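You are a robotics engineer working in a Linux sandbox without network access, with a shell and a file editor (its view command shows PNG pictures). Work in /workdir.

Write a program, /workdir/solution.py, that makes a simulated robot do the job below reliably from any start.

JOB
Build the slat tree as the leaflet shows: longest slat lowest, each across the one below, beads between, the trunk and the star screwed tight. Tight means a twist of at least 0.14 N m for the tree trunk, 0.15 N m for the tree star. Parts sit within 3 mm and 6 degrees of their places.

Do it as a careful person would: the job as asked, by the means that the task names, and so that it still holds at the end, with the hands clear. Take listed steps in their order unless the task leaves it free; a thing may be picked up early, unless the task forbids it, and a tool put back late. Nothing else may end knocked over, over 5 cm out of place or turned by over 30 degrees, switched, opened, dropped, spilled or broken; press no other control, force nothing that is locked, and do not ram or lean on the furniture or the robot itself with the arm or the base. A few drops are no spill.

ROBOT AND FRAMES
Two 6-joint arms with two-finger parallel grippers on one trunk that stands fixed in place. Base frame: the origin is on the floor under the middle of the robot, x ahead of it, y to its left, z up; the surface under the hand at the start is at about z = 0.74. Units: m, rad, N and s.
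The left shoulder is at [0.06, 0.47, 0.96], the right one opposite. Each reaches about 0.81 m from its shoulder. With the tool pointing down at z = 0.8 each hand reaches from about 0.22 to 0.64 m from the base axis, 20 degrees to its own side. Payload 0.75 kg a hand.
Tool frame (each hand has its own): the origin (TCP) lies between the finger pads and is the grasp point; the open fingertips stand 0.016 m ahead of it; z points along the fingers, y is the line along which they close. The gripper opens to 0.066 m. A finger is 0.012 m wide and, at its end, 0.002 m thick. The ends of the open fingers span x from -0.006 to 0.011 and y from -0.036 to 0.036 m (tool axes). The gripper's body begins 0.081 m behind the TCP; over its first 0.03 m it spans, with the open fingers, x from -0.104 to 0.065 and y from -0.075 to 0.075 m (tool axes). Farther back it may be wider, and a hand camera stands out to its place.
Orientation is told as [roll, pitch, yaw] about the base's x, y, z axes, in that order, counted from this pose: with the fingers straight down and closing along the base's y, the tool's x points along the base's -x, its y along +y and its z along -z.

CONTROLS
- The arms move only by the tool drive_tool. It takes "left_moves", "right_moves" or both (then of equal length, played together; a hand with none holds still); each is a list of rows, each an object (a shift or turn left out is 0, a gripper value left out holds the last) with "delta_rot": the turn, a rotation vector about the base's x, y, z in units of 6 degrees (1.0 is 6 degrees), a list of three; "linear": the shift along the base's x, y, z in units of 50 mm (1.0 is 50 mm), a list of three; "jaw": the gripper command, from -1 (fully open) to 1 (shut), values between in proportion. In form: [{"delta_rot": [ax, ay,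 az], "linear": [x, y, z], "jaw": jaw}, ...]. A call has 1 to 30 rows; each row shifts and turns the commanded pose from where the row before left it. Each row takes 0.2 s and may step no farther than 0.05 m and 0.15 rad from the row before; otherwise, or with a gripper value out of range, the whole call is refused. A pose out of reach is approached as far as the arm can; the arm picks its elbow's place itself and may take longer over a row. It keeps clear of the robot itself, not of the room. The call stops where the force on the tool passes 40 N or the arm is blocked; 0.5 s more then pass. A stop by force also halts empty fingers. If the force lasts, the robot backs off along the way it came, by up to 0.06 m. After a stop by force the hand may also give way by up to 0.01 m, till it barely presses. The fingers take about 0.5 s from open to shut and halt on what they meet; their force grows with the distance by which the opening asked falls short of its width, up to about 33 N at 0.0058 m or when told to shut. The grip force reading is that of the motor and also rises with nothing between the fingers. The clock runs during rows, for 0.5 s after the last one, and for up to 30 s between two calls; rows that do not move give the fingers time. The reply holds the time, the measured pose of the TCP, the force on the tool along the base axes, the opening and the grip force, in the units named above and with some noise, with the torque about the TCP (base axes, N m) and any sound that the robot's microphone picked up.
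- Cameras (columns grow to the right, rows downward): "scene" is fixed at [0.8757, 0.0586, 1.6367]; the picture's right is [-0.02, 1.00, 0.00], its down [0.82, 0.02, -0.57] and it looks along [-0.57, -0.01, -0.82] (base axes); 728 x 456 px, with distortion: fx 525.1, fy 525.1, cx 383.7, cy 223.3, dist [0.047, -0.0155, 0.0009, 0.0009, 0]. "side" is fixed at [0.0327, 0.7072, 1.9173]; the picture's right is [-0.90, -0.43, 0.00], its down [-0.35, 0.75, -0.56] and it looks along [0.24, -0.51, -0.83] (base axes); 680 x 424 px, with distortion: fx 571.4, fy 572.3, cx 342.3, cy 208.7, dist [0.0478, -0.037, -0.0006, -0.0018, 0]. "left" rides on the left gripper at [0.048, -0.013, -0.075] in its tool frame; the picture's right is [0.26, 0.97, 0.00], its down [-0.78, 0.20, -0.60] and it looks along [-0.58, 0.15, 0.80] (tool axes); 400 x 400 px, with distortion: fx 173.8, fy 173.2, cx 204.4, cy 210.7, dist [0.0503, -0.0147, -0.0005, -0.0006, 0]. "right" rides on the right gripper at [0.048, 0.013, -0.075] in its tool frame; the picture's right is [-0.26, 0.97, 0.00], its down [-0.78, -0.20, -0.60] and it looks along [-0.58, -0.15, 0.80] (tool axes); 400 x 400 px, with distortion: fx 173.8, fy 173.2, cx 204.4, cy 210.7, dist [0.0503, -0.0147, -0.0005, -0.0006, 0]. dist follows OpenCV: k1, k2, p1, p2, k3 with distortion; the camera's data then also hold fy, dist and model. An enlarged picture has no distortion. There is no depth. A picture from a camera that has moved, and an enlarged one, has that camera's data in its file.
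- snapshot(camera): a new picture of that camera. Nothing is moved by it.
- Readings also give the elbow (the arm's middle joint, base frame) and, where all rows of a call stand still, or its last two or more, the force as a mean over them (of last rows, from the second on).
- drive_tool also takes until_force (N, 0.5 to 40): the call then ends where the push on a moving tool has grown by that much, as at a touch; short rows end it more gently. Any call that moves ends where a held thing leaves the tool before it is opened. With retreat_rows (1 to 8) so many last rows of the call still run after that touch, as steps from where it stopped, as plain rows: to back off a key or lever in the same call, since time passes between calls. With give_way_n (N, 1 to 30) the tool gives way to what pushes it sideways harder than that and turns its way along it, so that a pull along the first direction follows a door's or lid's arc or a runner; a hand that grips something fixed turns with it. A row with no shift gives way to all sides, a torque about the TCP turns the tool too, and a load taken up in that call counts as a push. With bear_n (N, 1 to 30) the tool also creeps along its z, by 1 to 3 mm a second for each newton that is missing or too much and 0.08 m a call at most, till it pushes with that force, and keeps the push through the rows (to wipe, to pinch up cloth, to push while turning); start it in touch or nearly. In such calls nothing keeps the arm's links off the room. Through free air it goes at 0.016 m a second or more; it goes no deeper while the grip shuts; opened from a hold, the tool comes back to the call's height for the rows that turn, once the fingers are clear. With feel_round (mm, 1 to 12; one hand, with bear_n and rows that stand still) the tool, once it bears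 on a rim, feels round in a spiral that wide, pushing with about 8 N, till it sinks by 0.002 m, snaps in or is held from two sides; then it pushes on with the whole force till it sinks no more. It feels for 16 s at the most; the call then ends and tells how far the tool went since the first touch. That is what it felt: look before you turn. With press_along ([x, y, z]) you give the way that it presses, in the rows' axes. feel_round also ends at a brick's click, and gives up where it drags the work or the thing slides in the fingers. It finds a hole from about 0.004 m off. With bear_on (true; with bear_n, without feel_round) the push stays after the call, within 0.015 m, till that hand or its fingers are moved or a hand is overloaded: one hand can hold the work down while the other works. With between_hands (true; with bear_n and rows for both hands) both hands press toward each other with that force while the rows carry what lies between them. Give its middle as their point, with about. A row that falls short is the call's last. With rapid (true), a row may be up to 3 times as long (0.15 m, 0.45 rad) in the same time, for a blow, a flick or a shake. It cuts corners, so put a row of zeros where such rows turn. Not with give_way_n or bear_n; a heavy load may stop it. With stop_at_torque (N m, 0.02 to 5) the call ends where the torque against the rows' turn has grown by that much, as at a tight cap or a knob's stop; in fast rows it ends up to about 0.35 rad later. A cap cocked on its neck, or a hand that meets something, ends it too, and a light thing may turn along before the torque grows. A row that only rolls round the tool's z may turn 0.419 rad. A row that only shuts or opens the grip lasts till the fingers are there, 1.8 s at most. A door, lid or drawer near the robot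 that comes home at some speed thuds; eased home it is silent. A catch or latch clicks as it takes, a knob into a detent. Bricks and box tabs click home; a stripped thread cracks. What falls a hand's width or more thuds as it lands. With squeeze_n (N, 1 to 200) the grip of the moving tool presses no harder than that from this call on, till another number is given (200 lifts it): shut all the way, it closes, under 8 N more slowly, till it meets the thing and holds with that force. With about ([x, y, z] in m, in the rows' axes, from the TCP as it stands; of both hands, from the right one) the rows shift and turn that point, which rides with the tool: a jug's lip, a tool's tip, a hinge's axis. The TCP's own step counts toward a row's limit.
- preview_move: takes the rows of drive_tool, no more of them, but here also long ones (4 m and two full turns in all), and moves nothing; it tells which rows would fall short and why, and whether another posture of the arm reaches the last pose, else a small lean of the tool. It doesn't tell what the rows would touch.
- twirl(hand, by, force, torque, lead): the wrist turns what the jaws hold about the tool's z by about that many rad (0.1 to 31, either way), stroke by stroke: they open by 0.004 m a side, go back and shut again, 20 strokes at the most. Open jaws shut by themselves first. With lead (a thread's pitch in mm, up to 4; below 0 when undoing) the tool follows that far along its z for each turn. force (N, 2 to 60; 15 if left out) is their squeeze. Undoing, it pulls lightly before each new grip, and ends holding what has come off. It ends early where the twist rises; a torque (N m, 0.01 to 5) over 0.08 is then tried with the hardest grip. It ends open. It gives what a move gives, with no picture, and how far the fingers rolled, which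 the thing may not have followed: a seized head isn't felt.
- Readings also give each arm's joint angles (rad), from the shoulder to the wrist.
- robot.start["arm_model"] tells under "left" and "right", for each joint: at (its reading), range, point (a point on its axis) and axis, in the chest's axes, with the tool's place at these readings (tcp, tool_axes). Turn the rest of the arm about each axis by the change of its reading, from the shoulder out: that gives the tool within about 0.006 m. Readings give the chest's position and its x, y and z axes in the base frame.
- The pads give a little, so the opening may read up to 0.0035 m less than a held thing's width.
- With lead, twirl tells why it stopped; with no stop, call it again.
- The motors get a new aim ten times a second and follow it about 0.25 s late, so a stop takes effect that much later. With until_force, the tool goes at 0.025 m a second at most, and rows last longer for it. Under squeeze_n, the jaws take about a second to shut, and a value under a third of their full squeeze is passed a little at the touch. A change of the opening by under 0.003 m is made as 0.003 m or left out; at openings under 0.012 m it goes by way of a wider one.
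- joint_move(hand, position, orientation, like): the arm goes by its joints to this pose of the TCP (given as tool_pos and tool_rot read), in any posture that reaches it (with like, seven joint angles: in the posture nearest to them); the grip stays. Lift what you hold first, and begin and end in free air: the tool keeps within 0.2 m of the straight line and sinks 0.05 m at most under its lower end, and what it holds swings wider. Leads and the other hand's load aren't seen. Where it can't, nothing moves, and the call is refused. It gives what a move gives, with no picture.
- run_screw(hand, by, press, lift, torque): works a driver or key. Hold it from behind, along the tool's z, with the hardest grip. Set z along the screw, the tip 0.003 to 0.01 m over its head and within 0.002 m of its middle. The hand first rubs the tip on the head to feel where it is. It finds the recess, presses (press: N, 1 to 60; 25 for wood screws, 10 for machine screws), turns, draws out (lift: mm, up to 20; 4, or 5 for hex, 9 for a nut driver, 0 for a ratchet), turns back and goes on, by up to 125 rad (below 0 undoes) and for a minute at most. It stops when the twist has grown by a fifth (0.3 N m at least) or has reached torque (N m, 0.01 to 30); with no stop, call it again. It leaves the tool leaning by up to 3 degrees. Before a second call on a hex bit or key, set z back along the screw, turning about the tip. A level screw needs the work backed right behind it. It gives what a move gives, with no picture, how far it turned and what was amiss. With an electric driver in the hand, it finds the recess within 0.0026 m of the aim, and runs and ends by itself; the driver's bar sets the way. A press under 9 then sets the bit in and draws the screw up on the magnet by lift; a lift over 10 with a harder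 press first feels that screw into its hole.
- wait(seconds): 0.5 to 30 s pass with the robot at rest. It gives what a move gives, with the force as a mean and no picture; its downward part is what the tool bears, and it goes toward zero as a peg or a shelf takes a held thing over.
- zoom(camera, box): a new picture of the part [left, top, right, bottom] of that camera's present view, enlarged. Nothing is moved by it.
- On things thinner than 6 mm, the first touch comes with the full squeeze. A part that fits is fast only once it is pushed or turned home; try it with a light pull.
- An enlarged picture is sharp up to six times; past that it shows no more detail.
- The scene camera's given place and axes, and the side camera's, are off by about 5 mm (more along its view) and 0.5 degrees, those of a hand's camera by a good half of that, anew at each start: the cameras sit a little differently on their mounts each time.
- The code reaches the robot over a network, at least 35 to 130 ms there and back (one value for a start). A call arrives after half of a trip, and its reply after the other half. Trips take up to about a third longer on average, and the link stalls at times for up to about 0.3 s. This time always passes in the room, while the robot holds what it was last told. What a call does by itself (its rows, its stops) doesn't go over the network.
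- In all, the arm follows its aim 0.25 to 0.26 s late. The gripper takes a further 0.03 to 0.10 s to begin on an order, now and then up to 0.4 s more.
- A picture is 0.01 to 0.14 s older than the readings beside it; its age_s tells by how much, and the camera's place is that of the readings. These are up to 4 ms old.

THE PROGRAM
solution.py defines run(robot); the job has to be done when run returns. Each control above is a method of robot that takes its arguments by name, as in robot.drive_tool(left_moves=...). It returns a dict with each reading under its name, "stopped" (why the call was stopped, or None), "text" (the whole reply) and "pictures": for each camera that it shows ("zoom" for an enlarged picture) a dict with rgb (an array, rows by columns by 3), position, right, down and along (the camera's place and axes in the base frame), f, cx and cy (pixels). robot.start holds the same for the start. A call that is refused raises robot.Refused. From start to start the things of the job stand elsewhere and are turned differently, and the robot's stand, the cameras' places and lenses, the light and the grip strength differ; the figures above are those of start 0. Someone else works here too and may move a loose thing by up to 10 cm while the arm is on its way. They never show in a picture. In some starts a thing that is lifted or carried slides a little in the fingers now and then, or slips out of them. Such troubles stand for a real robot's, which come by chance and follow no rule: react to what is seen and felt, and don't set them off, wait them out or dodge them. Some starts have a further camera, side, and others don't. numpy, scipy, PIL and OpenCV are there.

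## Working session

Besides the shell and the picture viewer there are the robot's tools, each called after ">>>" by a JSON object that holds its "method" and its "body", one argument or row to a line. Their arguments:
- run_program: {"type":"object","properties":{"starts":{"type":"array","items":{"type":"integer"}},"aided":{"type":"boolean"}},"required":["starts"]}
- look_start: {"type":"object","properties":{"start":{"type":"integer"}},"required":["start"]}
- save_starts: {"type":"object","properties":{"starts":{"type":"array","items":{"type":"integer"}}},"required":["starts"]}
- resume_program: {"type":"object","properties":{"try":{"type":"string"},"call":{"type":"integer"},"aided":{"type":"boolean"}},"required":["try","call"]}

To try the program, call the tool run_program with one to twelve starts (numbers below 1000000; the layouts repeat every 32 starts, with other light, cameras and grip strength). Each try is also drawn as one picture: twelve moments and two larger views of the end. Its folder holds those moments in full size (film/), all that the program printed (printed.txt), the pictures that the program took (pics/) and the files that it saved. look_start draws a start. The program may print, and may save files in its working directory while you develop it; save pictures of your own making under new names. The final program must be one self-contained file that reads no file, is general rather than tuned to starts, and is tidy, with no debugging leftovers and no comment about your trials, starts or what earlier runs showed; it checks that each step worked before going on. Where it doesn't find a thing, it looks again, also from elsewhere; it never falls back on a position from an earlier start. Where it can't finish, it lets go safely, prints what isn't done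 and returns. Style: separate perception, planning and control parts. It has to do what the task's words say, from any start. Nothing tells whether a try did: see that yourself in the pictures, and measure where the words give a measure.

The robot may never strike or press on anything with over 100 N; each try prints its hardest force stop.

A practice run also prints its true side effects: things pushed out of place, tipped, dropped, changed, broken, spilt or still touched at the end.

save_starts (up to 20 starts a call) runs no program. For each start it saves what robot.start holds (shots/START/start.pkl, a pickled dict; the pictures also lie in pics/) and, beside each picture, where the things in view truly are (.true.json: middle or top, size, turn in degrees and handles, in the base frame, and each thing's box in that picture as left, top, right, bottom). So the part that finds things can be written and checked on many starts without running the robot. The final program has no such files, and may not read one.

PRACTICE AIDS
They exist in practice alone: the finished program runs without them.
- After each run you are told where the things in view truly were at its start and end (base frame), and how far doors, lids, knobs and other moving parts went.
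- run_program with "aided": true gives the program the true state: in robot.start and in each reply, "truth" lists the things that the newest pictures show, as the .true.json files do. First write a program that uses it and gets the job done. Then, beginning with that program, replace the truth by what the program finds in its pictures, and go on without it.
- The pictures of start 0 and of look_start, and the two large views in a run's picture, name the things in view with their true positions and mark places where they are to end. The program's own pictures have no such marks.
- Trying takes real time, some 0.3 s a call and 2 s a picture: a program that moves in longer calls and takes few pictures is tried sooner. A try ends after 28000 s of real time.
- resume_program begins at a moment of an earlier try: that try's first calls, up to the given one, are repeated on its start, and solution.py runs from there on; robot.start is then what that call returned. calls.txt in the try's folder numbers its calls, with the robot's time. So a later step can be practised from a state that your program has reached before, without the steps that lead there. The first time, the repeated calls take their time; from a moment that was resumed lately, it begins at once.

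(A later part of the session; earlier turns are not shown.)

```bash
cd /workdir; cat src/36_scene* src/40_space*
```

```text
# ======================================================================================
# Perception, 3: finding the kit's parts
# ======================================================================================

SHAPES = {'bead': bead_shape, 'base': base_shape, 'trunk': trunk_shape, 'star': star_shape, 'holder': holder_shape}
ZONE = np.array([[0.13, -0.42], [0.80, 0.42]])      # the part of the room that is searched
ON_TABLE = spread(3, 5, 0.1, 0.05)
IN_POCKET = spread(1.5, 15, 0.3, 0.7)
ON_PIN = spread(0.3, 10, 1.5, 0.7)
ASTRAY = spread(3, 12, 1, 1)
SLID = np.r_[np.array([3, 0.3, 3]) * MM, np.array([0.5, 8.0, 0.5]) * DEG]       # between the pads, in tool axes
# A part that lies on its side, its underside facing along x.
ON_SIDE = {'bead': frame((BEAD_HEIGHT / 2, 0, BEAD_RADIUS), turn_y(-90 * DEG)),
           'trunk': frame((93 * MM, 0, 15 * MM), turn_y(-94 * DEG)),
           'star': frame((33 * MM, 0, 11 * MM), turn_y(-95 * DEG) @ turn_z(90 * DEG))}


class Blob:
    """A patch of one colour, laid on a level: its middle, length, width and direction."""

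    def __init__(self, view, contour, z):
        pixels = contour[:, 0].astype(float)
        middle, sides, angle = cv2.minAreaRect(view.on_level(pixels, z)[:, :2].astype(np.float32) / MM)
        self.middle = np.array(middle) * MM
        ray = np.r_[self.middle, z] - view.camera.place()
        self.pixel = norm(ray) / view.lens.focal[0]
        self.length, self.width = max(sides) * MM + self.pixel, min(sides) * MM + self.pixel
        self.yaw = angle * DEG + (np.pi / 2 if sides[1] > sides[0] else 0)
        self.smear = ray[:2] / max(-ray[2], 0.01)     # how far a unit of height is thrown along the level
        self.whole = view.lens.shows(pixels, 2).all()

    def smear_along(self, yaw):
        return abs(self.smear @ [np.cos(yaw), np.sin(yaw)])


def blobs(view, mask, z):
    contours = cv2.findContours(mask.astype(np.uint8), cv2.RETR_EXTERNAL, cv2.CHAIN_APPROX_SIMPLE)[0]
    found = [Blob(view, contour, z) for contour in contours if len(contour) >= 3]
    return [blob for blob in found if blob.whole and norm(blob.smear) < 2
            and (blob.middle > ZONE[0]).all() and (blob.middle < ZONE[1]).all()]


def resting(place, yaw=0.0, rise=0.0):
    return frame((place[0], place[1], TABLE_Z + rise), turn_z(yaw))


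def slat_guesses(view, free):
    for blob in blobs(view, (view.maps['green'] > 0.45) & free, TABLE_Z + SLAT_HEIGHT / 2):
        length = blob.length - 0.7 * SLAT_HEIGHT * blob.smear_along(blob.yaw)
        width = blob.width - SLAT_HEIGHT * blob.smear_along(blob.yaw + np.pi / 2)
        if abs(width - SLAT_WIDTH) < 9 * MM:
            yield [(resting(blob.middle, blob.yaw), ON_TABLE, size) for size in SLAT_LENGTHS
                   if abs(size - 4 * MM - length) < 8 * MM + 0.06 * size]


def bead_guesses(view, free):
    for blob in blobs(view, (view.maps['red'] > 0.5) & free, TABLE_Z + BEAD_HEIGHT / 2):
        if 12 * MM < blob.width < 27 * MM and 16 * MM < blob.length < (27 + 18 * norm(blob.smear)) * MM:
            yield [(resting(blob.middle), ON_TABLE, 0)] + [
                (resting(blob.middle - 3 * MM * blob.smear, yaw) @ ON_SIDE['bead'], spread(3, 15, 0.1), 0) for yaw in np.arange(6) * 30 * DEG]


def base_guesses(view, free):
    """The stone has no colour of its own, so each brass speck is tried as its stud."""
    red, green, blue = np.moveaxis(np.log(view.smooth + 6), -1, 0)
    brass = np.where(red > green - 0.02, np.minimum(green - blue, 3 * (2 * green - red - blue) + 0.2), 0)
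    for blob in blobs(view, (brass > 0.2) & free, TABLE_Z + (BASE_HEIGHT + STUD_TOP) / 2):
        if 3 * MM < blob.width < 13 * MM and blob.length < (14 + 15 * norm(blob.smear)) * MM:
            around = np.r_[blob.middle, TABLE_Z + BASE_HEIGHT] + rings([(35 * MM, 0)], 16)
            if view.paint('stone', view.pixels(around)).mean() > 0.5:
                yield [(resting(blob.middle), ON_TABLE, 0)]


def holder_guesses(view, free):
    """The trunk and the star cut the board's picture, so it is sought as a rectangle, not as a patch."""
    step = 4 * MM
    grid = np.stack(np.meshgrid(*[np.arange(*ends, step) for ends in ZONE.T], indexing='ij'), -1)
    pixels = view.pixels(np.dstack([grid, np.full(grid.shape[:2], TABLE_Z + 10 * MM)]))
    wood = view.paint('wood', pixels) * view.lens.shows(pixels) * sample(free.astype(np.float32), pixels)
    offsets, yaws = np.stack(np.meshgrid(*[np.arange(-26, 27) * step] * 2, indexing='ij'), -1), np.arange(0, np.pi, 6 * DEG)
    scores = []
    for yaw in yaws:
        outside = (np.abs(offsets @ turn_z(yaw)[:2, :2]) - [75 * MM, 30 * MM]).max(-1)
        core, ring = outside < 0, (outside > 8 * MM) & (outside < 22 * MM)
        scores.append(cv2.filter2D(wood, -1, (core / core.sum() - 2 * ring / ring.sum()).astype(np.float32)))
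    k, i, j = np.unravel_index(np.argmax(scores), np.shape(scores))
    if scores[k][i, j] > 0.25:
        yield [(resting(grid[i, j], yaws[k]), spread(5, 5, 0.1, 0.05), 0)]


def best_by_colour(view, pieces, pose, reach, span):
    """Shifts a pose within a reach and turns it within a span, till its solids lie best on their colours."""
    steps = np.arange(-reach, reach + 1 * MM, 4 * MM)
    places = pose[:3, 3] + np.stack(np.meshgrid(steps, steps, [0]), -1).reshape(-1, 3)
    yaws = np.arange(0, span, 5 * DEG)
    scores = np.zeros((len(yaws), len(places)))
    blur = 2.5 * MM * view.lens.focal[0] / norm(pose[:3, 3] - view.camera.place())
    for solid, solid_pose in pieces:
        corners = solid.coarse[np.linspace(0, len(solid.coarse) - 1, 8).astype(int)]
        points = carry(solid_pose, solid.middle + 0.7 * (corners - solid.middle)) - pose[:3, 3]
        paint = cv2.GaussianBlur(view.maps[solid.paint], (0, 0), blur)
        for k, yaw in enumerate(yaws):
            scores[k] += sample(paint, view.pixels(places[:, None] + points @ turn_z(yaw).T)).sum(1)
    k, i = np.unravel_index(scores.argmax(), scores.shape)
    return frame(places[i], turn_z(yaws[k]) @ pose[:3, :3])


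def stray_guesses(view, free, kind):
    """The star or the trunk out of its pocket, standing or lying where there is yellow."""
    solids = SHAPES[kind]()
    for attitude, height in ((np.eye(4), solids[-1].middle[2]), (ON_SIDE[kind], 7 * MM)):
        for blob in blobs(view, (view.maps['yellow'] > 0.4) & free, TABLE_Z + height):
            if (18 * MM < blob.width < 65 * MM and 35 * MM < blob.length < 0.12) if kind == 'star' else blob.length > 8 * blob.width > 0.02:
                middle = resting(blob.middle)
                best = best_by_colour(view, [(solid, middle @ attitude) for solid in solids], middle, 36 * MM, 2 * np.pi)
                yield [(best @ attitude, ASTRAY, 0)]


class Scene:
    """What is known of the room, and the means to learn more from the cameras."""

    def __init__(self, robot, world):
        self.robot, self.world, self.footprints, self.clutter = robot, world, {}, np.zeros((0, 4))
        self.cameras = {hand.name: hand.camera for hand in world.hands}
        self.fixed = [name for name in robot.start['pictures'] if name not in self.cameras]
        for name in self.fixed:
            picture = robot.start['pictures'][name]
            self.cameras[name] = world.enter(Camera(name, world.allot(spread(5, 0.5, 8, 0.5)), given_pose(picture), None, picture))

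    def marks(self):
        """Points of the table on which parts have lain; with too few, also a patch under the hands."""
        marks = list(self.footprints.values())
        return np.vstack(marks if len(marks) > 3 else marks + [[(0.35, -0.2), (0.35, 0.2), (0.42, 0)]])

    def all(self, kind):
        return [thing for thing in self.world.things if thing.kind == kind]

    def loose(self, kind, length=0.0):
        """The things of a kind that lie about, the best confirmed first."""
        return sorted((thing for thing in self.all(kind) if thing.length == length and thing.parent is None),
                      key=lambda thing: -thing.credit)

    def view(self, name, picture):
        for hand in self.world.hands:
            if hand.name == name:
                hand.take_reading(given_pose(picture) @ inverse(hand.camera.given))
        return View(self.cameras[name], picture)

    def snapshot(self, name):
        return self.view(name, self.robot.snapshot(camera=name)['pictures'][name])

    def close_up(self, name, point, radius):
        """An enlarged view of a ball, or None where that camera doesn't face it."""
        camera = self.cameras[name]
        seen = carry(inverse(camera.pose()), point)
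        middle = camera.lens.pixels(seen)
        if seen[2] < 0.03 or not camera.lens.shows(middle, 8):
            return None
        half = max(radius * camera.lens.focal[0] * norm(seen) / seen[2] ** 2, camera.lens.size.max() / 16)
        box = np.clip([middle - half, middle + half], 0, camera.lens.size).ravel()
        return self.view(name, self.robot.zoom(camera=name, box=box.tolist())['pictures']['zoom'])

    def study(self, view):
        """Fits what is known to a view and tells how well each thing showed."""
        for thing in self.world.things:
            self.world.loosen(thing, spread(0.05, 0.03))
        return self.world.update(view, self.world.things)

    def measure(self, view, *wanted):
        """Studies a view and gives the verdict on each thing with what rides on it.

        Loads, and wanted things with all that they are joined to, get slack and further tries if they are amiss.
        """
        if view is None:
            return dict.fromkeys(self.world.things, 0)
        sightings = self.study(view)
        for thing in self.world.things:
            family = self.world.family(thing)
            slacks = [SLID / 3, SLID, 3 * SLID] if thing.held() else [ON_PIN] if thing.mounted() else [spread(5, 5)]
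            for slack in slacks if thing.held() or thing.root() in [other.root() for other in wanted] else []:
                if sightings[thing].amiss or verdict(sightings[member] for member in family) < 0:
                    state = self.world.state()
                    self.world.loosen(thing, slack)
                    again = self.world.update(view, family)
                    if verdict(again.values()) > 0 and sum(again[member].merit - sightings[member].merit for member in family) > 0:
                        sightings.update(again)
                    else:
                        self.world.restore(state)
        return {thing: verdict(sightings[member] for member in self.world.family(thing)) for thing in self.world.things}

    def watch(self, names, point, radius, *wanted):
        """As measure, in enlarged views of the cameras whose way to a point isn't barred by an arm."""
        around, verdicts = point + rings([(radius / 3, -radius / 3), (radius / 3, radius / 3)], 4), [dict.fromkeys(self.world.things, 0)]
        for name in names:
            if self.world.behind_arms(self.cameras[name], around).mean() <= 0.5:
                verdicts.append(self.measure(self.close_up(name, point, radius), *wanted))
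        return {thing: max(one[thing] for one in verdicts) or min(one[thing] for one in verdicts) for thing in self.world.things}

    def relocate(self, view, thing, reach):
        """Seeks a thing, with all that rides on it, at any heading within some reach. Tells whether it is there."""
        family, state = self.world.family(thing), self.world.state()
        pieces = [(solid, member.pose()) for member in family for solid in member.solids if solid.paint != 'stone']
        self.world.reset(thing, best_by_colour(view, pieces, thing.local, reach, np.pi), None, ON_TABLE)
        found = verdict(self.world.update(view, family).values()) > 0
        if not found:
            self.world.restore(state)
        return found

    def take_stock(self, view):
        """Drops loose things that a view doesn't bear out, and adds those that it shows anew."""
        sightings = self.study(view)
        for thing, sighting in sightings.items():
            if sighting.seen:
                thing.credit = min(thing.credit + 1, 3)
                thing.witnesses.add(view.camera)
                if len(thing.witnesses) > 1 and thing.parent is None:
                    self.footprints[thing] = thing.balls()[:, :2]
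            elif sighting.missing:
                gone = sighting.share < 0.25 and view.camera in thing.witnesses
                thing.credit -= 2 if gone or len(thing.witnesses) < 2 else 0.5
            if thing.credit <= 0 and thing.parent is None and len(self.world.family(thing)) == 1:
                self.world.forget(thing)
        free = self.unexplained(view, [thing for thing, sighting in sightings.items() if not sighting.missing])
        for kind, guesses in (('holder', holder_guesses), ('base', base_guesses), ('slat', slat_guesses), ('bead', bead_guesses)):
            if kind in ('slat', 'bead') or not any(thing.credit > 1 for thing in self.all(kind)):
                for options in guesses(view, free):
                    self.adopt(view, kind, options, least=0.55 if kind == 'holder' else 0.7)
        for holder in self.loose('holder')[:1]:
            for kind, seat in (('star', STAR_SEAT), ('trunk', TRUNK_SEAT)):
                pockets = [(holder.pose() @ frame((side * POCKET_OFFSET, 0, seat)), IN_POCKET, 0) for side in (-1, 1)]
                if not self.all(kind) and not self.adopt(view, kind, pockets, least=0.55) and holder.credit > 2:
                    any(self.adopt(view, kind, options) for options in stray_guesses(view, free, kind))

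    def note_clutter(self, view):
        """Keeps, as balls on the table, whatever has a colour and is no part of the kit."""
        grid = np.stack(np.meshgrid(*[np.arange(*ends, 8 * MM) for ends in ZONE.T], [TABLE_Z + 8 * MM]), -1).reshape(-1, 3)
        pixels = view.pixels(grid)
        colours = sample(view.smooth, pixels)
        strange = sample(self.unexplained(view, self.world.things).astype(np.float32), pixels) > 0.9
        strange &= view.lens.shows(pixels) & (np.ptp(colours, axis=1) > 0.3 * colours.max(1) + 8)
        self.clutter = np.c_[grid[strange], np.full(strange.sum(), 8 * MM)]

    @staticmethod
    def unexplained(view, things):
        mask = np.ones(view.rgb.shape[:2], np.uint8)
        for thing in things:
            for solid in thing.solids:
                seen = carry(inverse(view.camera.pose()) @ thing.pose(), solid.coarse)
                if seen[:, 2].min() > 0.02:
                    cv2.fillConvexPoly(mask, cv2.convexHull(view.lens.pixels(seen).round().astype(np.int32)), 0)
        return cv2.erode(mask, np.ones((5, 5), np.uint8)) > 0

    def add(self, view, kind, parent, pose, deviations, length):
        shape = slat_shape(length) if kind == 'slat' else SHAPES[kind]()
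        thing = self.world.enter(Thing(kind, shape, self.world.allot(np.zeros(6)), pose, parent, length))
        if parent is None:
            self.world.sight(thing, view.camera)
        self.world.loosen(thing, deviations)
        return thing

    def adopt(self, view, kind, options, parent=None, least=0.7):
        """Tries guesses at one thing, each a pose, its spread and a length. Keeps and gives the best, if any fits."""
        best = None
        for pose, deviations, length in options:
            thing = self.add(view, kind, parent, pose, deviations, length)
            sighting, thing.local = self.world.trial(view, thing)
            share = sighting.share - 0.08 * thing.lying()
            if sighting.points >= 12 and share > least and (kind != 'slat' or thing.mounted() or sighting.ends == 2):
                best, least = (thing.local, deviations, length), share
            self.world.forget(thing)
            if least > 0.92:
                break
        if best is None:
            return None
        thing = self.add(view, kind, parent, *best)
        thing.witnesses.add(view.camera)
        self.world.update(view, [thing])
        return thing


# ======================================================================================
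# Planning, 1: clearances and routes
# ======================================================================================

TRAVEL_ROOM = 18 * MM


def strain(q):
    """How awkward a posture is; infinite near a joint's end, the arm's full stretch or a straight wrist."""
    if q[1] > -0.17 or not 0.38 < q[2] < 2.4 or not 0.25 < q[4] < 2.1 or np.abs(q).max() > 2.95:
        return np.inf
    return 2 * max(0, 0.75 - q[2]) + 2 * max(0, 0.6 - q[4]) + 0.25 * abs(q[3]) + 0.08 * abs(q[5])


def level(yaw):
    return np.array([np.cos(yaw), np.sin(yaw), 0.0])


def far_side(marks, y):
    """How far out the table is known to be free; the leaflet may stand a little askew."""
    return (marks[:, 0] - 0.14 * np.abs(y[:, None] - marks[:, 1])).max(1)


class Body:
    """An arm with its fingers at some opening and perhaps a load, as balls."""

    def __init__(self, hand, gap, load=None, grip=None):
        self.hand, self.load = hand, load
        fingers = np.repeat(FINGER_BALLS + (0, gap / 2, 0, 0), 2, axis=0)
        fingers[::2, 1] *= -1
        self.riders = fingers[::-1]
        if load is not None:
            self.riders = np.vstack([self.riders, carry_balls(grip, balls_of(load.kind, load.length))])

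    @classmethod
    def of(cls, hand):
        load = hand.load()
        return cls(hand, hand.gap, load, load and load.local)

    def balls(self, q):
        arm = self.hand.body_balls(q) + (0, 0, 0, 4 * MM)
        return np.vstack([arm, carry_balls(self.hand.arm.true_pose(q), self.riders)])


class Space:
    """The room as one body may use it. Past the farthest parts stands the leaflet, which leans back."""

    def __init__(self, scene, body, spared=(), rivals=None, travelling=False):
        """Fingertips and load may touch the spared things. Rivals are balls of the other arm."""
        self.body, self.hand, self.marks, self.rivals = body, body.hand, scene.marks(), rivals
        self.travelling = travelling
        pieces = [(None, DECK.planes)]
        for thing in scene.world.things:
            if thing is not body.load and thing.parent not in [hand.tool for hand in scene.world.hands]:
                pieces += [(thing, solid.planes @ inverse(thing.pose())) for solid in thing.solids]
        self.planes = np.concatenate([planes for _, planes in pieces])
        self.starts = np.cumsum([0] + [len(planes) for _, planes in pieces[:-1]])
        count = len(body.balls(self.hand.arm.read))
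        self.first_load = count - len(body.riders) + 2 * len(FINGER_BALLS)
        self.spared = np.outer(np.arange(count) >= self.first_load - 20, [thing in spared for thing, _ in pieces])

    def gaps(self, q):
        """Each ball's distance from the nearest obstacle."""
        balls = self.body.balls(q)
        x, y, z, radii = balls.T
        things = np.maximum.reduceat(balls[:, :3] @ self.planes[:, :3].T + self.planes[:, 3], self.starts, axis=1)
        wall = far_side(self.marks, y) + 0.055 + 0.45 * (z - TABLE_Z)
        floor = z - TABLE_Z + (-12 * MM if self.travelling else 8 * MM)
        if not self.travelling:
            floor[self.first_load:] = np.inf
        gaps = np.minimum(np.where(self.spared, np.inf, things).min(1), np.minimum(wall - x, floor))
        if self.rivals is not None:
            gaps = np.minimum(gaps, (cdist(balls[:, :3], self.rivals[:, :3]) - self.rivals[:, 3]).min(1))
        if self.travelling and self.body.load is not None:     # a load is kept over the table
            k = self.first_load
            gaps[k] = min(gaps[k], x[k] + radii[k] + 2 * TRAVEL_ROOM - self.marks[:, 0].min())
        return gaps - radii

    def costs(self, poses):
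        """Costs of a row of tool poses, as far as they are within reach and touch nothing."""
        costs, last = [], None
        for pose in poses:
            q = self.hand.joints_for(pose)
            if strain(q) == np.inf or (last is not None and np.abs(q - last).max() > 0.9):
                break
            room, last = self.gaps(q).min(), q
            if room < 2 * MM:
                break
            costs.append(strain(q) + max(0.0, 1 - room / (10 * MM)))
        return costs

    def cost(self, poses):
        costs = self.costs(poses)
        return max(costs) if len(costs) == len(poses) else np.inf


class Router:
    """Finds a way through free air as straight legs in joint space, by a lazy graph search."""

    LEVERS = np.array([0.6, 0.6, 0.5, 0.25, 0.25, 0.12])

    def __init__(self, scene, hand, goal, room):
        other = hand.other()
        self.hand, self.ends, self.room, self.random = hand, [hand.arm.read, goal], room, scene.world.random
        self.space = Space(scene, Body.of(hand), rivals=Body.of(other).balls(other.arm.read), travelling=True)
        self.limits = [(self.space.body.balls(q)[:, :3], self.space.gaps(q) - 2 * MM) for q in self.ends]

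    def free(self, q):
        """Near either end a ball may have as little room as it has there."""
        centres = self.space.body.balls(q)[:, :3]
        needed = [gaps + 0.1 * (self.room >= TRAVEL_ROOM) * np.linalg.norm(centres - there, axis=1) for there, gaps in self.limits]
        return (self.space.gaps(q) >= np.minimum(np.minimum(*needed), self.room)).all()

    def free_leg(self, a, b):
        count = int(np.abs(b - a) @ self.LEVERS / (15 * MM)) + 2
        return all(self.free(a + (b - a) * k / count) for k in self.random.permutation(np.arange(1, count)))

    def stops(self):
        stops = []
        for q in self.ends:
            pose = self.hand.arm.true_pose(q)
            stops += [self.hand.arm.joints_for(shifted(pose, rise * UP - back * level(q[0])))
                      for rise in (0.05, 0.12, 0.2, 0.28) for back in (0, 0.06, 0.14)]
            stops += [self.hand.arm.joints_for(shifted(pose, 0.012 * UP + 0.08 * level(k * np.pi / 4))) for k in range(8)]
        for share in self.random.random(80):
            blend = (1 - share) * self.ends[0] + share * self.ends[1]
            stops.append(blend + self.random.normal((0, -0.35, 0.1, 0, 0, 0), (0.3, 0.3, 0.35, 0.5, 0.4, 0.5)))
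        return [q for q in stops if strain(q) < np.inf and self.free(q)]

    def route(self):
        """The stops on the way, with the goal, or None."""
        if self.free_leg(*self.ends):
            return self.ends[1:]
        stops, checked = np.array(self.ends + self.stops()), set()
        lengths = cdist(stops * self.LEVERS, stops * self.LEVERS) + 0.1
        lengths[0, 1] = lengths[1, 0] = np.inf
        while True:
            distances, before = dijkstra(lengths, indices=1, return_predecessors=True)
            if distances[0] == np.inf:
                return None
            way = [0]
            while way[-1] != 1:
                way.append(before[way[-1]])
            for a, b in zip(way, way[1:]):
                if (a, b) not in checked and not self.free_leg(stops[a], stops[b]):
                    lengths[a, b] = lengths[b, a] = np.inf
                    break
                checked.add((a, b))
            else:
                return list(stops[way[1:]])
```

```bash
cd /workdir; cat src/42_plan*
```

```text
# ======================================================================================
# Planning, 2: grasps, stances and places
# ======================================================================================

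HOVER = 35 * MM
PRESS_GAP = 14 * MM
ANY_YAW = np.arange(24) * 15 * DEG
LEANS = np.array([0, 15, -15, 25, -25, 35, -35, 43, 50]) * DEG
# The hand's opening, the part's width in it, and the heights of the fingertips and of the part's top.
HOLDS = {'slat': (42 * MM, SLAT_WIDTH, 2 * MM, SLAT_HEIGHT),
         'bead': (38 * MM, 2 * BEAD_RADIUS, 2 * MM, BEAD_HEIGHT),
         'base': (30 * MM, 7.7 * MM, BASE_HEIGHT + 2 * MM, STUD_TOP),
         'trunk': (30 * MM, 2 * ROD_RADIUS, TRUNK_HEIGHT - 46 * MM, TRUNK_HEIGHT),
         'star': (42 * MM, STAR_THICKNESS, 29 * MM, STAR_HEIGHT)}
# Out at the end of the reach a flat part may be taken askew (turn, roll): the fingers set it straight.
SKEWS = {'slat': [(s * a, t * b) for a, b in ((0, 7), (0, 11), (0, 15), (10, 0), (10, 7), (14, 11)) for s in (-1, 1) for t in (-1, 1)],
         'star': [(s * a, t * b) for a, b in ((14, 0), (28, 0), (28, 6), (36, 8)) for s in (-1, 1) for t in (-1, 1)]}
# Where on its axis a lying part is pinched, and its width there.
GIRDLES = {'bead': (BEAD_HEIGHT / 2, 2 * BEAD_RADIUS), 'trunk': (100 * MM, 2 * ROD_RADIUS), 'star': (47.6 * MM, 53 * MM)}
BACK_TO_TCP = frame((0, 0, -PAD))


def pinch_rise(lean):
    """How far the pinch lies above the lowest corner of the fingertips."""
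    return (FINGERTIP - PAD) * np.cos(lean) + 7 * MM * abs(np.sin(lean))


class Grasp:
    """A hand's pose at an upright part, and the part's pose in the hand once that is shut."""

    def __init__(self, hand, thing, yaw, lean, offset=0.0, skew=0.0, roll=0.0):
        self.hand, self.thing, self.style = hand, thing, (hand.name, lean, offset)
        self.opening, self.width, tips, top = HOLDS[thing.kind]
        self.hover = top - tips + HOVER
        if roll and thing.kind == 'slat':       # the upper fingertip must still reach down the slat's side
            self.opening, tips = self.width + 10 * MM + 40 * MM * abs(skew), 0.7 * MM
        pinch = np.array([offset, 0, tips + pinch_rise(lean)])
        self.grip = inverse(frame(pinch, tool_axes(0, lean)) @ BACK_TO_TCP)
        self.local = frame(turn_z(yaw) @ pinch + UP * self.opening / 2 * abs(np.sin(roll)),
                           turn_z(skew) @ turn_x(roll) @ tool_axes(yaw, lean)) @ BACK_TO_TCP
        self.cost = 0.5 * abs(lean) + 12 * abs(offset) + 3 * abs(skew) + 6 * abs(roll)

    def pose(self, rise=0.0):
        return shifted(self.thing.pose() @ self.local, rise * UP)

    def approach(self):
        return [self.pose(rise) for rise in np.linspace(self.hover, 0, 2 + int(self.hover / (25 * MM)))]


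class SideGrasp(Grasp):
    """A grasp of a lying part. The fingers lean toward its underside, which for a bead may be either end."""

    def __init__(self, hand, thing, lean, flipped):
        self.hand, self.thing, self.style, self.cost = hand, thing, (hand.name, lean, 0.0), 0.0
        height, self.width = GIRDLES[thing.kind]
        self.opening, self.hover = min(self.width + 20 * MM, FULL_GAP), 55 * MM
        pose = thing.pose() @ (frame((0, 0, BEAD_HEIGHT), turn_x(np.pi)) if flipped else np.eye(4))
        pinch, yaw = carry(pose, (0, 0, height)), np.arctan2(-pose[1, 2], -pose[0, 2])
        pinch[2] = max(pinch[2], TABLE_Z + 1.5 * MM + pinch_rise(lean))
        tool = frame(pinch, tool_axes(yaw + np.pi * (lean < 0), lean)) @ BACK_TO_TCP
        self.local, self.grip = inverse(thing.pose()) @ tool, inverse(tool) @ pose


class Target:
    """Where a load has to come down: on a point, with one of some headings, and how deep from there."""

    def __init__(self, point, yaws=ANY_YAW, depth=0.0, spared=(), upright=False, screwed=False, tilt=np.eye(3)):
        self.point, self.yaws, self.depth, self.spared, self.tilt = point, yaws, depth, spared, tilt
        self.upright, self.screwed = upright, screwed      # to be held from above; to be turned clockwise then
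        self.offset = np.zeros(3)

    def pose(self, yaw, rise=0.0):
        return frame(self.point() + self.offset + rise * UP, turn_z(yaw) @ self.tilt)

    def sunk(self, load):
        return self.point()[2] - load.place()[2]


def press_pose(base, yaw, lean):
    """Both fingertips on the base's top, near the rim."""
    axes = tool_axes(yaw, lean)
    return frame(base.above(BASE_HEIGHT) - 38 * MM * level(yaw) - axes @ (8 * MM, 0, FINGERTIP), axes)


def press_approach(base, yaw, lean):
    pose = press_pose(base, yaw, lean)
    return [shifted(pose, MM * (up * UP - back * level(yaw))) for up, back in ((35, 55), (14, 10), (7, 2), (2, 0))]


def collar_pose(base, yaw, lean, back=0.0):
    return frame(base.above(BASE_HEIGHT + 20 * MM), tool_axes(yaw, lean)) @ frame((0, 0, -back))


class Planner:
    def __init__(self, scene):
        self.scene, self.hands = scene, scene.world.hands
        self.work_spot, self.parkings = None, {}
        self.tried = Counter()      # things and their styles of grasp, so that a repeat may differ

    def lowering(self, hand, thing, grip, target, start=None):
        """The cost, the heading and the depth of the best way down to a target with a load."""
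        if target.upright and slant(grip) > 8 * DEG:
            return np.inf, None, None
        space = Space(self.scene, Body(hand, HOLDS[thing.kind][1], thing, grip), target.spared)
        rises = np.r_[HOVER, HOVER / 2, -np.linspace(0, target.depth, int(np.ceil(target.depth / (10 * MM))) + 1)]
        options, best = [], (np.inf, None, None)
        for yaw in target.yaws:
            q = hand.joints_for(target.pose(yaw, HOVER) @ inverse(grip))
            if start is not None and target.screwed and slant(grip) < 8 * DEG:
                options.append((strain(q), abs(q[5] + 2.4), yaw))
            else:
                options.append((strain(q), 0 if start is None else 0.4 * np.abs(q - start)[3:].max(), yaw))
        for least, detour, yaw in sorted(options, key=lambda option: option[0] + option[1]):
            if least + detour >= best[0]:
                break
            costs = space.costs([target.pose(yaw, rise) @ inverse(grip) for rise in rises])
            if len(costs) >= min(len(rises), 6):
                depth = -rises[len(costs) - 1]
                cost = max(costs[:3]) + detour + 15 * max(0.0, target.depth - depth - 45 * MM)
                best = min(best, (cost, yaw, depth), key=lambda option: option[0])
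        return best

    def grasps(self, thing, hands):
        if thing.lying():
            return [SideGrasp(hand, thing, lean, flipped) for hand in hands for lean in np.r_[LEANS, -DEG, 56 * DEG]
                    for flipped in {False, thing.kind == 'bead'}]
        flat = thing.kind in SKEWS
        offsets = [d for d in np.array([0, 20, -20, 38, -38]) * MM if abs(d) <= max(0, thing.length / 2 - 35 * MM)]
        skews = np.array([(0, 0)] + sorted(set(SKEWS.get(thing.kind, [])))) * DEG
        return [Grasp(hand, thing, yaw, lean, offset, *skew) for hand in hands for lean in LEANS
                for yaw in ((0, np.pi) if flat else ANY_YAW) for offset in offsets for skew in skews]

    def best_grasp(self, options, use=lambda grasp: 0.0, spared=(), rivals=None):
        """The cheapest of some grasps, counting the cost of what is to be done with it; or None."""
        ranked = sorted(((grasp.cost + strain(grasp.hand.joints_for(grasp.pose())), grasp) for grasp in options),
                        key=lambda option: option[0])
        best, best_cost, uses, spaces = None, np.inf, {}, {}
        for least, grasp in ranked:
            if least >= best_cost:
                break
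            if least + uses.get(grasp.style, 0) >= best_cost:
                continue
            key = grasp.hand, grasp.opening
            if key not in spaces:
                spaces[key] = Space(self.scene, Body(*key), (grasp.thing, *spared), rivals)
            cost = grasp.cost + spaces[key].cost(grasp.approach())
            if cost < best_cost:
                if grasp.style not in uses:
                    uses[grasp.style] = use(grasp)
                if cost + uses[grasp.style] < best_cost:
                    best, best_cost = grasp, cost + uses[grasp.style]
        return best

    def grasp_for(self, thing, target, hands):
        """A grasp that serves the target, else one by which the part can be laid where another does."""
        options = self.grasps(thing, [hand for hand in self.hands if not hand.load()])
        for grasp in options:
            grasp.cost += 0.3 * self.tried[thing, grasp.style]
        direct = target and self.best_grasp([grasp for grasp in options if grasp.hand in hands],
                                            lambda grasp: self.lowering(grasp.hand, thing, grasp.grip, target)[0])
        return direct or self.best_grasp(
            options, lambda grasp: 0 if self.resting_place(grasp.hand, thing, grasp.grip, target, hands) else np.inf)

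    def squaring(self, slat, angle, tree):
        """A grasp of a threaded slat that turns it about the trunk by an angle as the fingers shut."""
        options = [Grasp(hand, slat, yaw, lean, offset) for hand in self.hands for yaw in (0, np.pi) for lean in LEANS
                   for offset in np.array([0, 15, -15, 28, -28, 42, -42, 56, -56]) * MM if abs(offset) < slat.length / 2 - 16 * MM]
        for grasp in options:
            grasp.local = frame(axes=turn_z(angle)) @ grasp.local
            grasp.hover = max(grasp.hover, TRUNK_HEIGHT - slat.local[2, 3] + 20 * MM)
        return self.best_grasp(options, spared=[thing for thing in tree if thing.place()[2] < slat.place()[2]])

    def free_places(self, thing):
        """Poses on the table, amid the kit's other parts and clear of them, of the work and of strange things."""
        marks, own = self.scene.marks(), balls_of(thing.kind, thing.length)
        low, high = np.maximum(marks.min(0), (0.27, -1)), marks.max(0)
        others = np.vstack([other.balls() for other in self.scene.world.things if other is not thing]
                           + [np.r_[self.work_spot, TABLE_Z, 0.085], self.scene.clutter])
        for x in np.arange(low[0], high[0], 0.02):
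            for y in np.arange(low[1], high[1], 0.02):
                for yaw in ANY_YAW[::2]:
                    balls = carry_balls(resting((x, y), yaw), own)
                    places = balls[:, :2]
                    if (cdist(places, others[:, :2]) - balls[:, 3:] - others[:, 3]).min() < 18 * MM:
                        continue
                    if (places >= low).all() and (places <= high).all() and (places[:, 0] < far_side(marks, places[:, 1])).all():
                        yield resting((x, y), yaw)

    def resting_place(self, hand, thing, grip, target=None, hands=()):
        """A target on the table for a load, from where a grasp serves the true target; or None.

        A bead that is held from the side may be set on its rim, from where it tips upright.
        """
        seconds = [Grasp(other, thing, 0, lean) for other in hands for lean in LEANS] if target else []
        seconds = [(grasp.cost + self.lowering(grasp.hand, thing, grasp.grip, target)[0], grasp) for grasp in seconds]
        seconds = sorted((option for option in seconds if option[0] < np.inf), key=lambda option: option[0])[:3]
        steepest = 56 * DEG if grip[0, 2] < 0 else 35 * DEG
        tipping = np.clip(slant(grip) - steepest + 10 * DEG, 0, 35 * DEG) if thing.kind == 'bead' and slant(grip) > steepest else 0
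        tilt, options = turn(tipping * unit(np.cross(UP, grip[2, :3]))), []
        for pose in self.free_places(thing):
            cost = strain(hand.joints_for(pose @ frame(axes=tilt) @ inverse(grip))) + 2 * norm(pose[:2, 3] - thing.place()[:2])
            cost += 10 * max(0.0, 0.16 - norm(pose[:2, 3] - self.work_spot))
            if cost < np.inf and not target:
                options.append((cost, pose, None, None))
            for use, grasp in seconds if cost < np.inf else []:
                for yaw in (0, np.pi) if thing.kind in SKEWS else ANY_YAW[::3]:
                    again = pose @ frame(axes=turn_z(yaw)) @ grasp.local
                    options.append((cost + use + strain(grasp.hand.joints_for(again)), pose, grasp, again))
        for cost, pose, grasp, again in sorted(options, key=lambda option: option[0])[:300]:
            place = Target((pose[:3, 3] + 9 * MM * np.sin(tipping) * UP).copy, [heading(pose)], tilt=tilt)
            if cost < np.inf and self.lowering(hand, thing, grip, place)[0] < np.inf and (
                    grasp is None or Space(self.scene, Body(grasp.hand, grasp.opening), [thing]).cost(
                        [shifted(again, grasp.hover * UP), again]) < 1.5):
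                return place
        return None

    def choose_work_spot(self, base):
        """Where both hands reach the tree's top, on the table and with room around it."""
        left, right = self.hands
        others = [(thing, thing.balls()) for thing in self.scene.world.things if thing is not base]
        front = max(0.32, self.scene.marks()[:, 0].min() + 0.018)

        def cost(spot):
            point = np.r_[spot, TABLE_Z]
            total = 200 * max(0, right.distance(point) - 0.515) + 8 * max(0, left.distance(point) - 0.57)
            total += 20 * max(0, 0.47 - right.distance(point)) + 6 * max(0, 0.34 - spot[0])
            for thing, balls in others:
                room = (np.linalg.norm(balls[:, :2] - spot, axis=1) - balls[:, 3]).min() - BASE_RADIUS
                if thing.kind in ('bead', 'slat'):
                    total += 0.6 * (room < 12 * MM) + 5 * np.clip(50 * MM - room, 0, 40 * MM)
                else:
                    total += 30 * max(0, (30 if thing.kind == 'holder' else 75) * MM - room)
            return total + 0.3 * (norm(spot - base.place()[:2]) > 1 * MM)

        spots = [np.array([x, y]) for x in front + np.arange(0, 0.09, 0.01) for y in np.arange(-0.14, 0.05, 0.01)]
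        self.work_spot = min(spots + [base.place()[:2]], key=cost)

    def tree_balls(self):
        """The room that the tree will take."""
        foot = np.r_[self.work_spot, TABLE_Z]
        return np.vstack([carry_balls(frame(foot), balls_of('base', 0)), np.c_[foot + rings([(0.07, 0.075)], 14), np.full(14, 0.022)],
                          [np.r_[foot + z * UP, radius] for z, radius in ((0.11, 0.06), (0.15, 0.045), (0.19, 0.03))]])

    def in_the_way(self):
        """The beads and slats that lie where the base is to stand, or that the tree would bar from the hands."""
        def barred(thing):
            balls = thing.balls()
            room = (np.linalg.norm(balls[:, :2] - self.work_spot, axis=1) - balls[:, 3]).min() - BASE_RADIUS
            return room < 10 * MM or (room < 0.12 and not self.best_grasp(self.grasps(thing, self.hands), rivals=self.tree_balls()))

        return [thing for thing in self.scene.world.things if thing.kind in ('bead', 'slat') and thing.parent is None and barred(thing)]

    def presses(self, hand, base):
        """Costs, headings and leans with which a hand can hold the base down, the best first."""
        space, azimuth = Space(self.scene, Body(hand, PRESS_GAP), [base]), hand.azimuth(base.place())
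        options = [(space.cost(press_approach(base, azimuth + turned, lean)) + 4 * lean + abs(turned), azimuth + turned, lean)
                   for turned in np.arange(-48, 49, 4) * DEG for lean in (56 * DEG, 61 * DEG)]
        return sorted(option for option in options if option[0] < np.inf)

    def first_heading(self, hand, base, slat, tip):
        """A heading of the lowest slat that lets a hand thread both ways and later reach the base between them."""
        grips = [inverse(Grasp(hand, slat, yaw, lean).local) for lean in LEANS for yaw in (0, np.pi)]

        def threading(yaw):
            return min([4] + [strain(hand.joints_for(frame(tip + HOVER * UP, turn_z(yaw)) @ inverse(grip))) for grip in grips])

        options = [(cost + 8 * abs(off) + threading(yaw + off + 45 * DEG) + threading(yaw + off - 45 * DEG), yaw + off)
                   for cost, yaw, _ in self.presses(hand, base) for off in (-3 * DEG, 0, 3 * DEG)]
        return min(options, default=(0, hand.azimuth(tip)))[1] + 45 * DEG

    def collar_stroke(self, hand, base, trunk, rivals):
        """Heading, lean and sweep of a clockwise stroke on the trunk's collar, or None."""
        space = Space(self.scene, Body(hand, 42 * MM), [base, trunk], rivals)
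        best = np.inf, None
        for lean in np.array([56, 52, -48]) * DEG:
            for sweep in np.array([36, 24]) * DEG:
                for yaw in hand.azimuth(base.place()) + np.arange(-40, 100, 8) * DEG + (lean < 0) * np.pi:
                    poses = [collar_pose(base, yaw, lean, back) for back in (0.07, 0.035, 0)]
                    poses += [collar_pose(base, yaw - share * sweep, lean) for share in (0.33, 0.67, 1)]
                    poses += [collar_pose(base, yaw - sweep, lean, back) for back in (0.035, 0.07)]
                    cost = space.cost(poses) - 2 * sweep + 0.5 * (lean < 0)
                    if cost < best[0]:
                        best = cost, (yaw, lean, sweep)
        return best[1]

    def parking(self, hand):
        """A pose high over the table's edge that hides little from the fixed cameras."""
        table = np.stack(np.meshgrid(np.arange(0.22, 0.62, 0.03), np.arange(-0.3, 0.34, 0.03), [TABLE_Z]), -1).reshape(-1, 3)

        def hiding(pose):
            balls, total = Body(hand, FULL_GAP).balls(hand.joints_for(pose)), 0.0
            for name in self.scene.fixed:
                gaps, along = ray_gaps(self.scene.cameras[name].given[:3, 3], table, balls[:, :3])
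                total += ((gaps < balls[:, 3] + 10 * MM) & (along < 1)).any(1).mean() * (1 if name == 'scene' else 0.3)
            return total

        if hand not in self.parkings:
            places = np.array([(0.22, 0.27, 1.03), (0.17, 0.2, 1.03), (0.3, 0.3, 1.12), (0.36, 0.45, 1.02)]) * (1, hand.side, 1)
            poses = [frame(place, tool_axes(hand.azimuth(place), 0)) for place in places]
            self.parkings[hand] = poses[np.argmin([hiding(pose) + 0.03 * (k > 0) for k, pose in enumerate(poses)])]
        return self.parkings[hand]

    def standby(self, hand, point, rivals):
        """A pose that faces the point and keeps well clear of the other arm's balls."""
        space = Space(self.scene, Body(hand, FULL_GAP), rivals=rivals, travelling=True)
        for distance in (0.24, 0.29, 0.35):
            for turned in np.array([25, 45, 5]) * DEG:
                yaw = hand.azimuth(point) - hand.side * turned
                pose = frame(np.r_[point[:2], 0.96] - distance * level(yaw), tool_axes(yaw, 12 * DEG))
                q = hand.joints_for(pose)
                if strain(q) < np.inf and space.gaps(q).min() > 30 * MM:
                    return pose
        return self.parking(hand)

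    def viewpoints(self, hand):
        """Poses that show the table from many sides and so tell the arm's errors apart."""
        return [frame((x, y * hand.side, z), tool_axes(-yaw * hand.side * DEG, 0)) for x, y, z, yaw in (
            (0.33, 0.25, 1.0, -50), (0.36, 0.3, 0.93, 0), (0.35, 0.13, 0.98, 50), (0.3, 0.1, 0.9, 115))]
```

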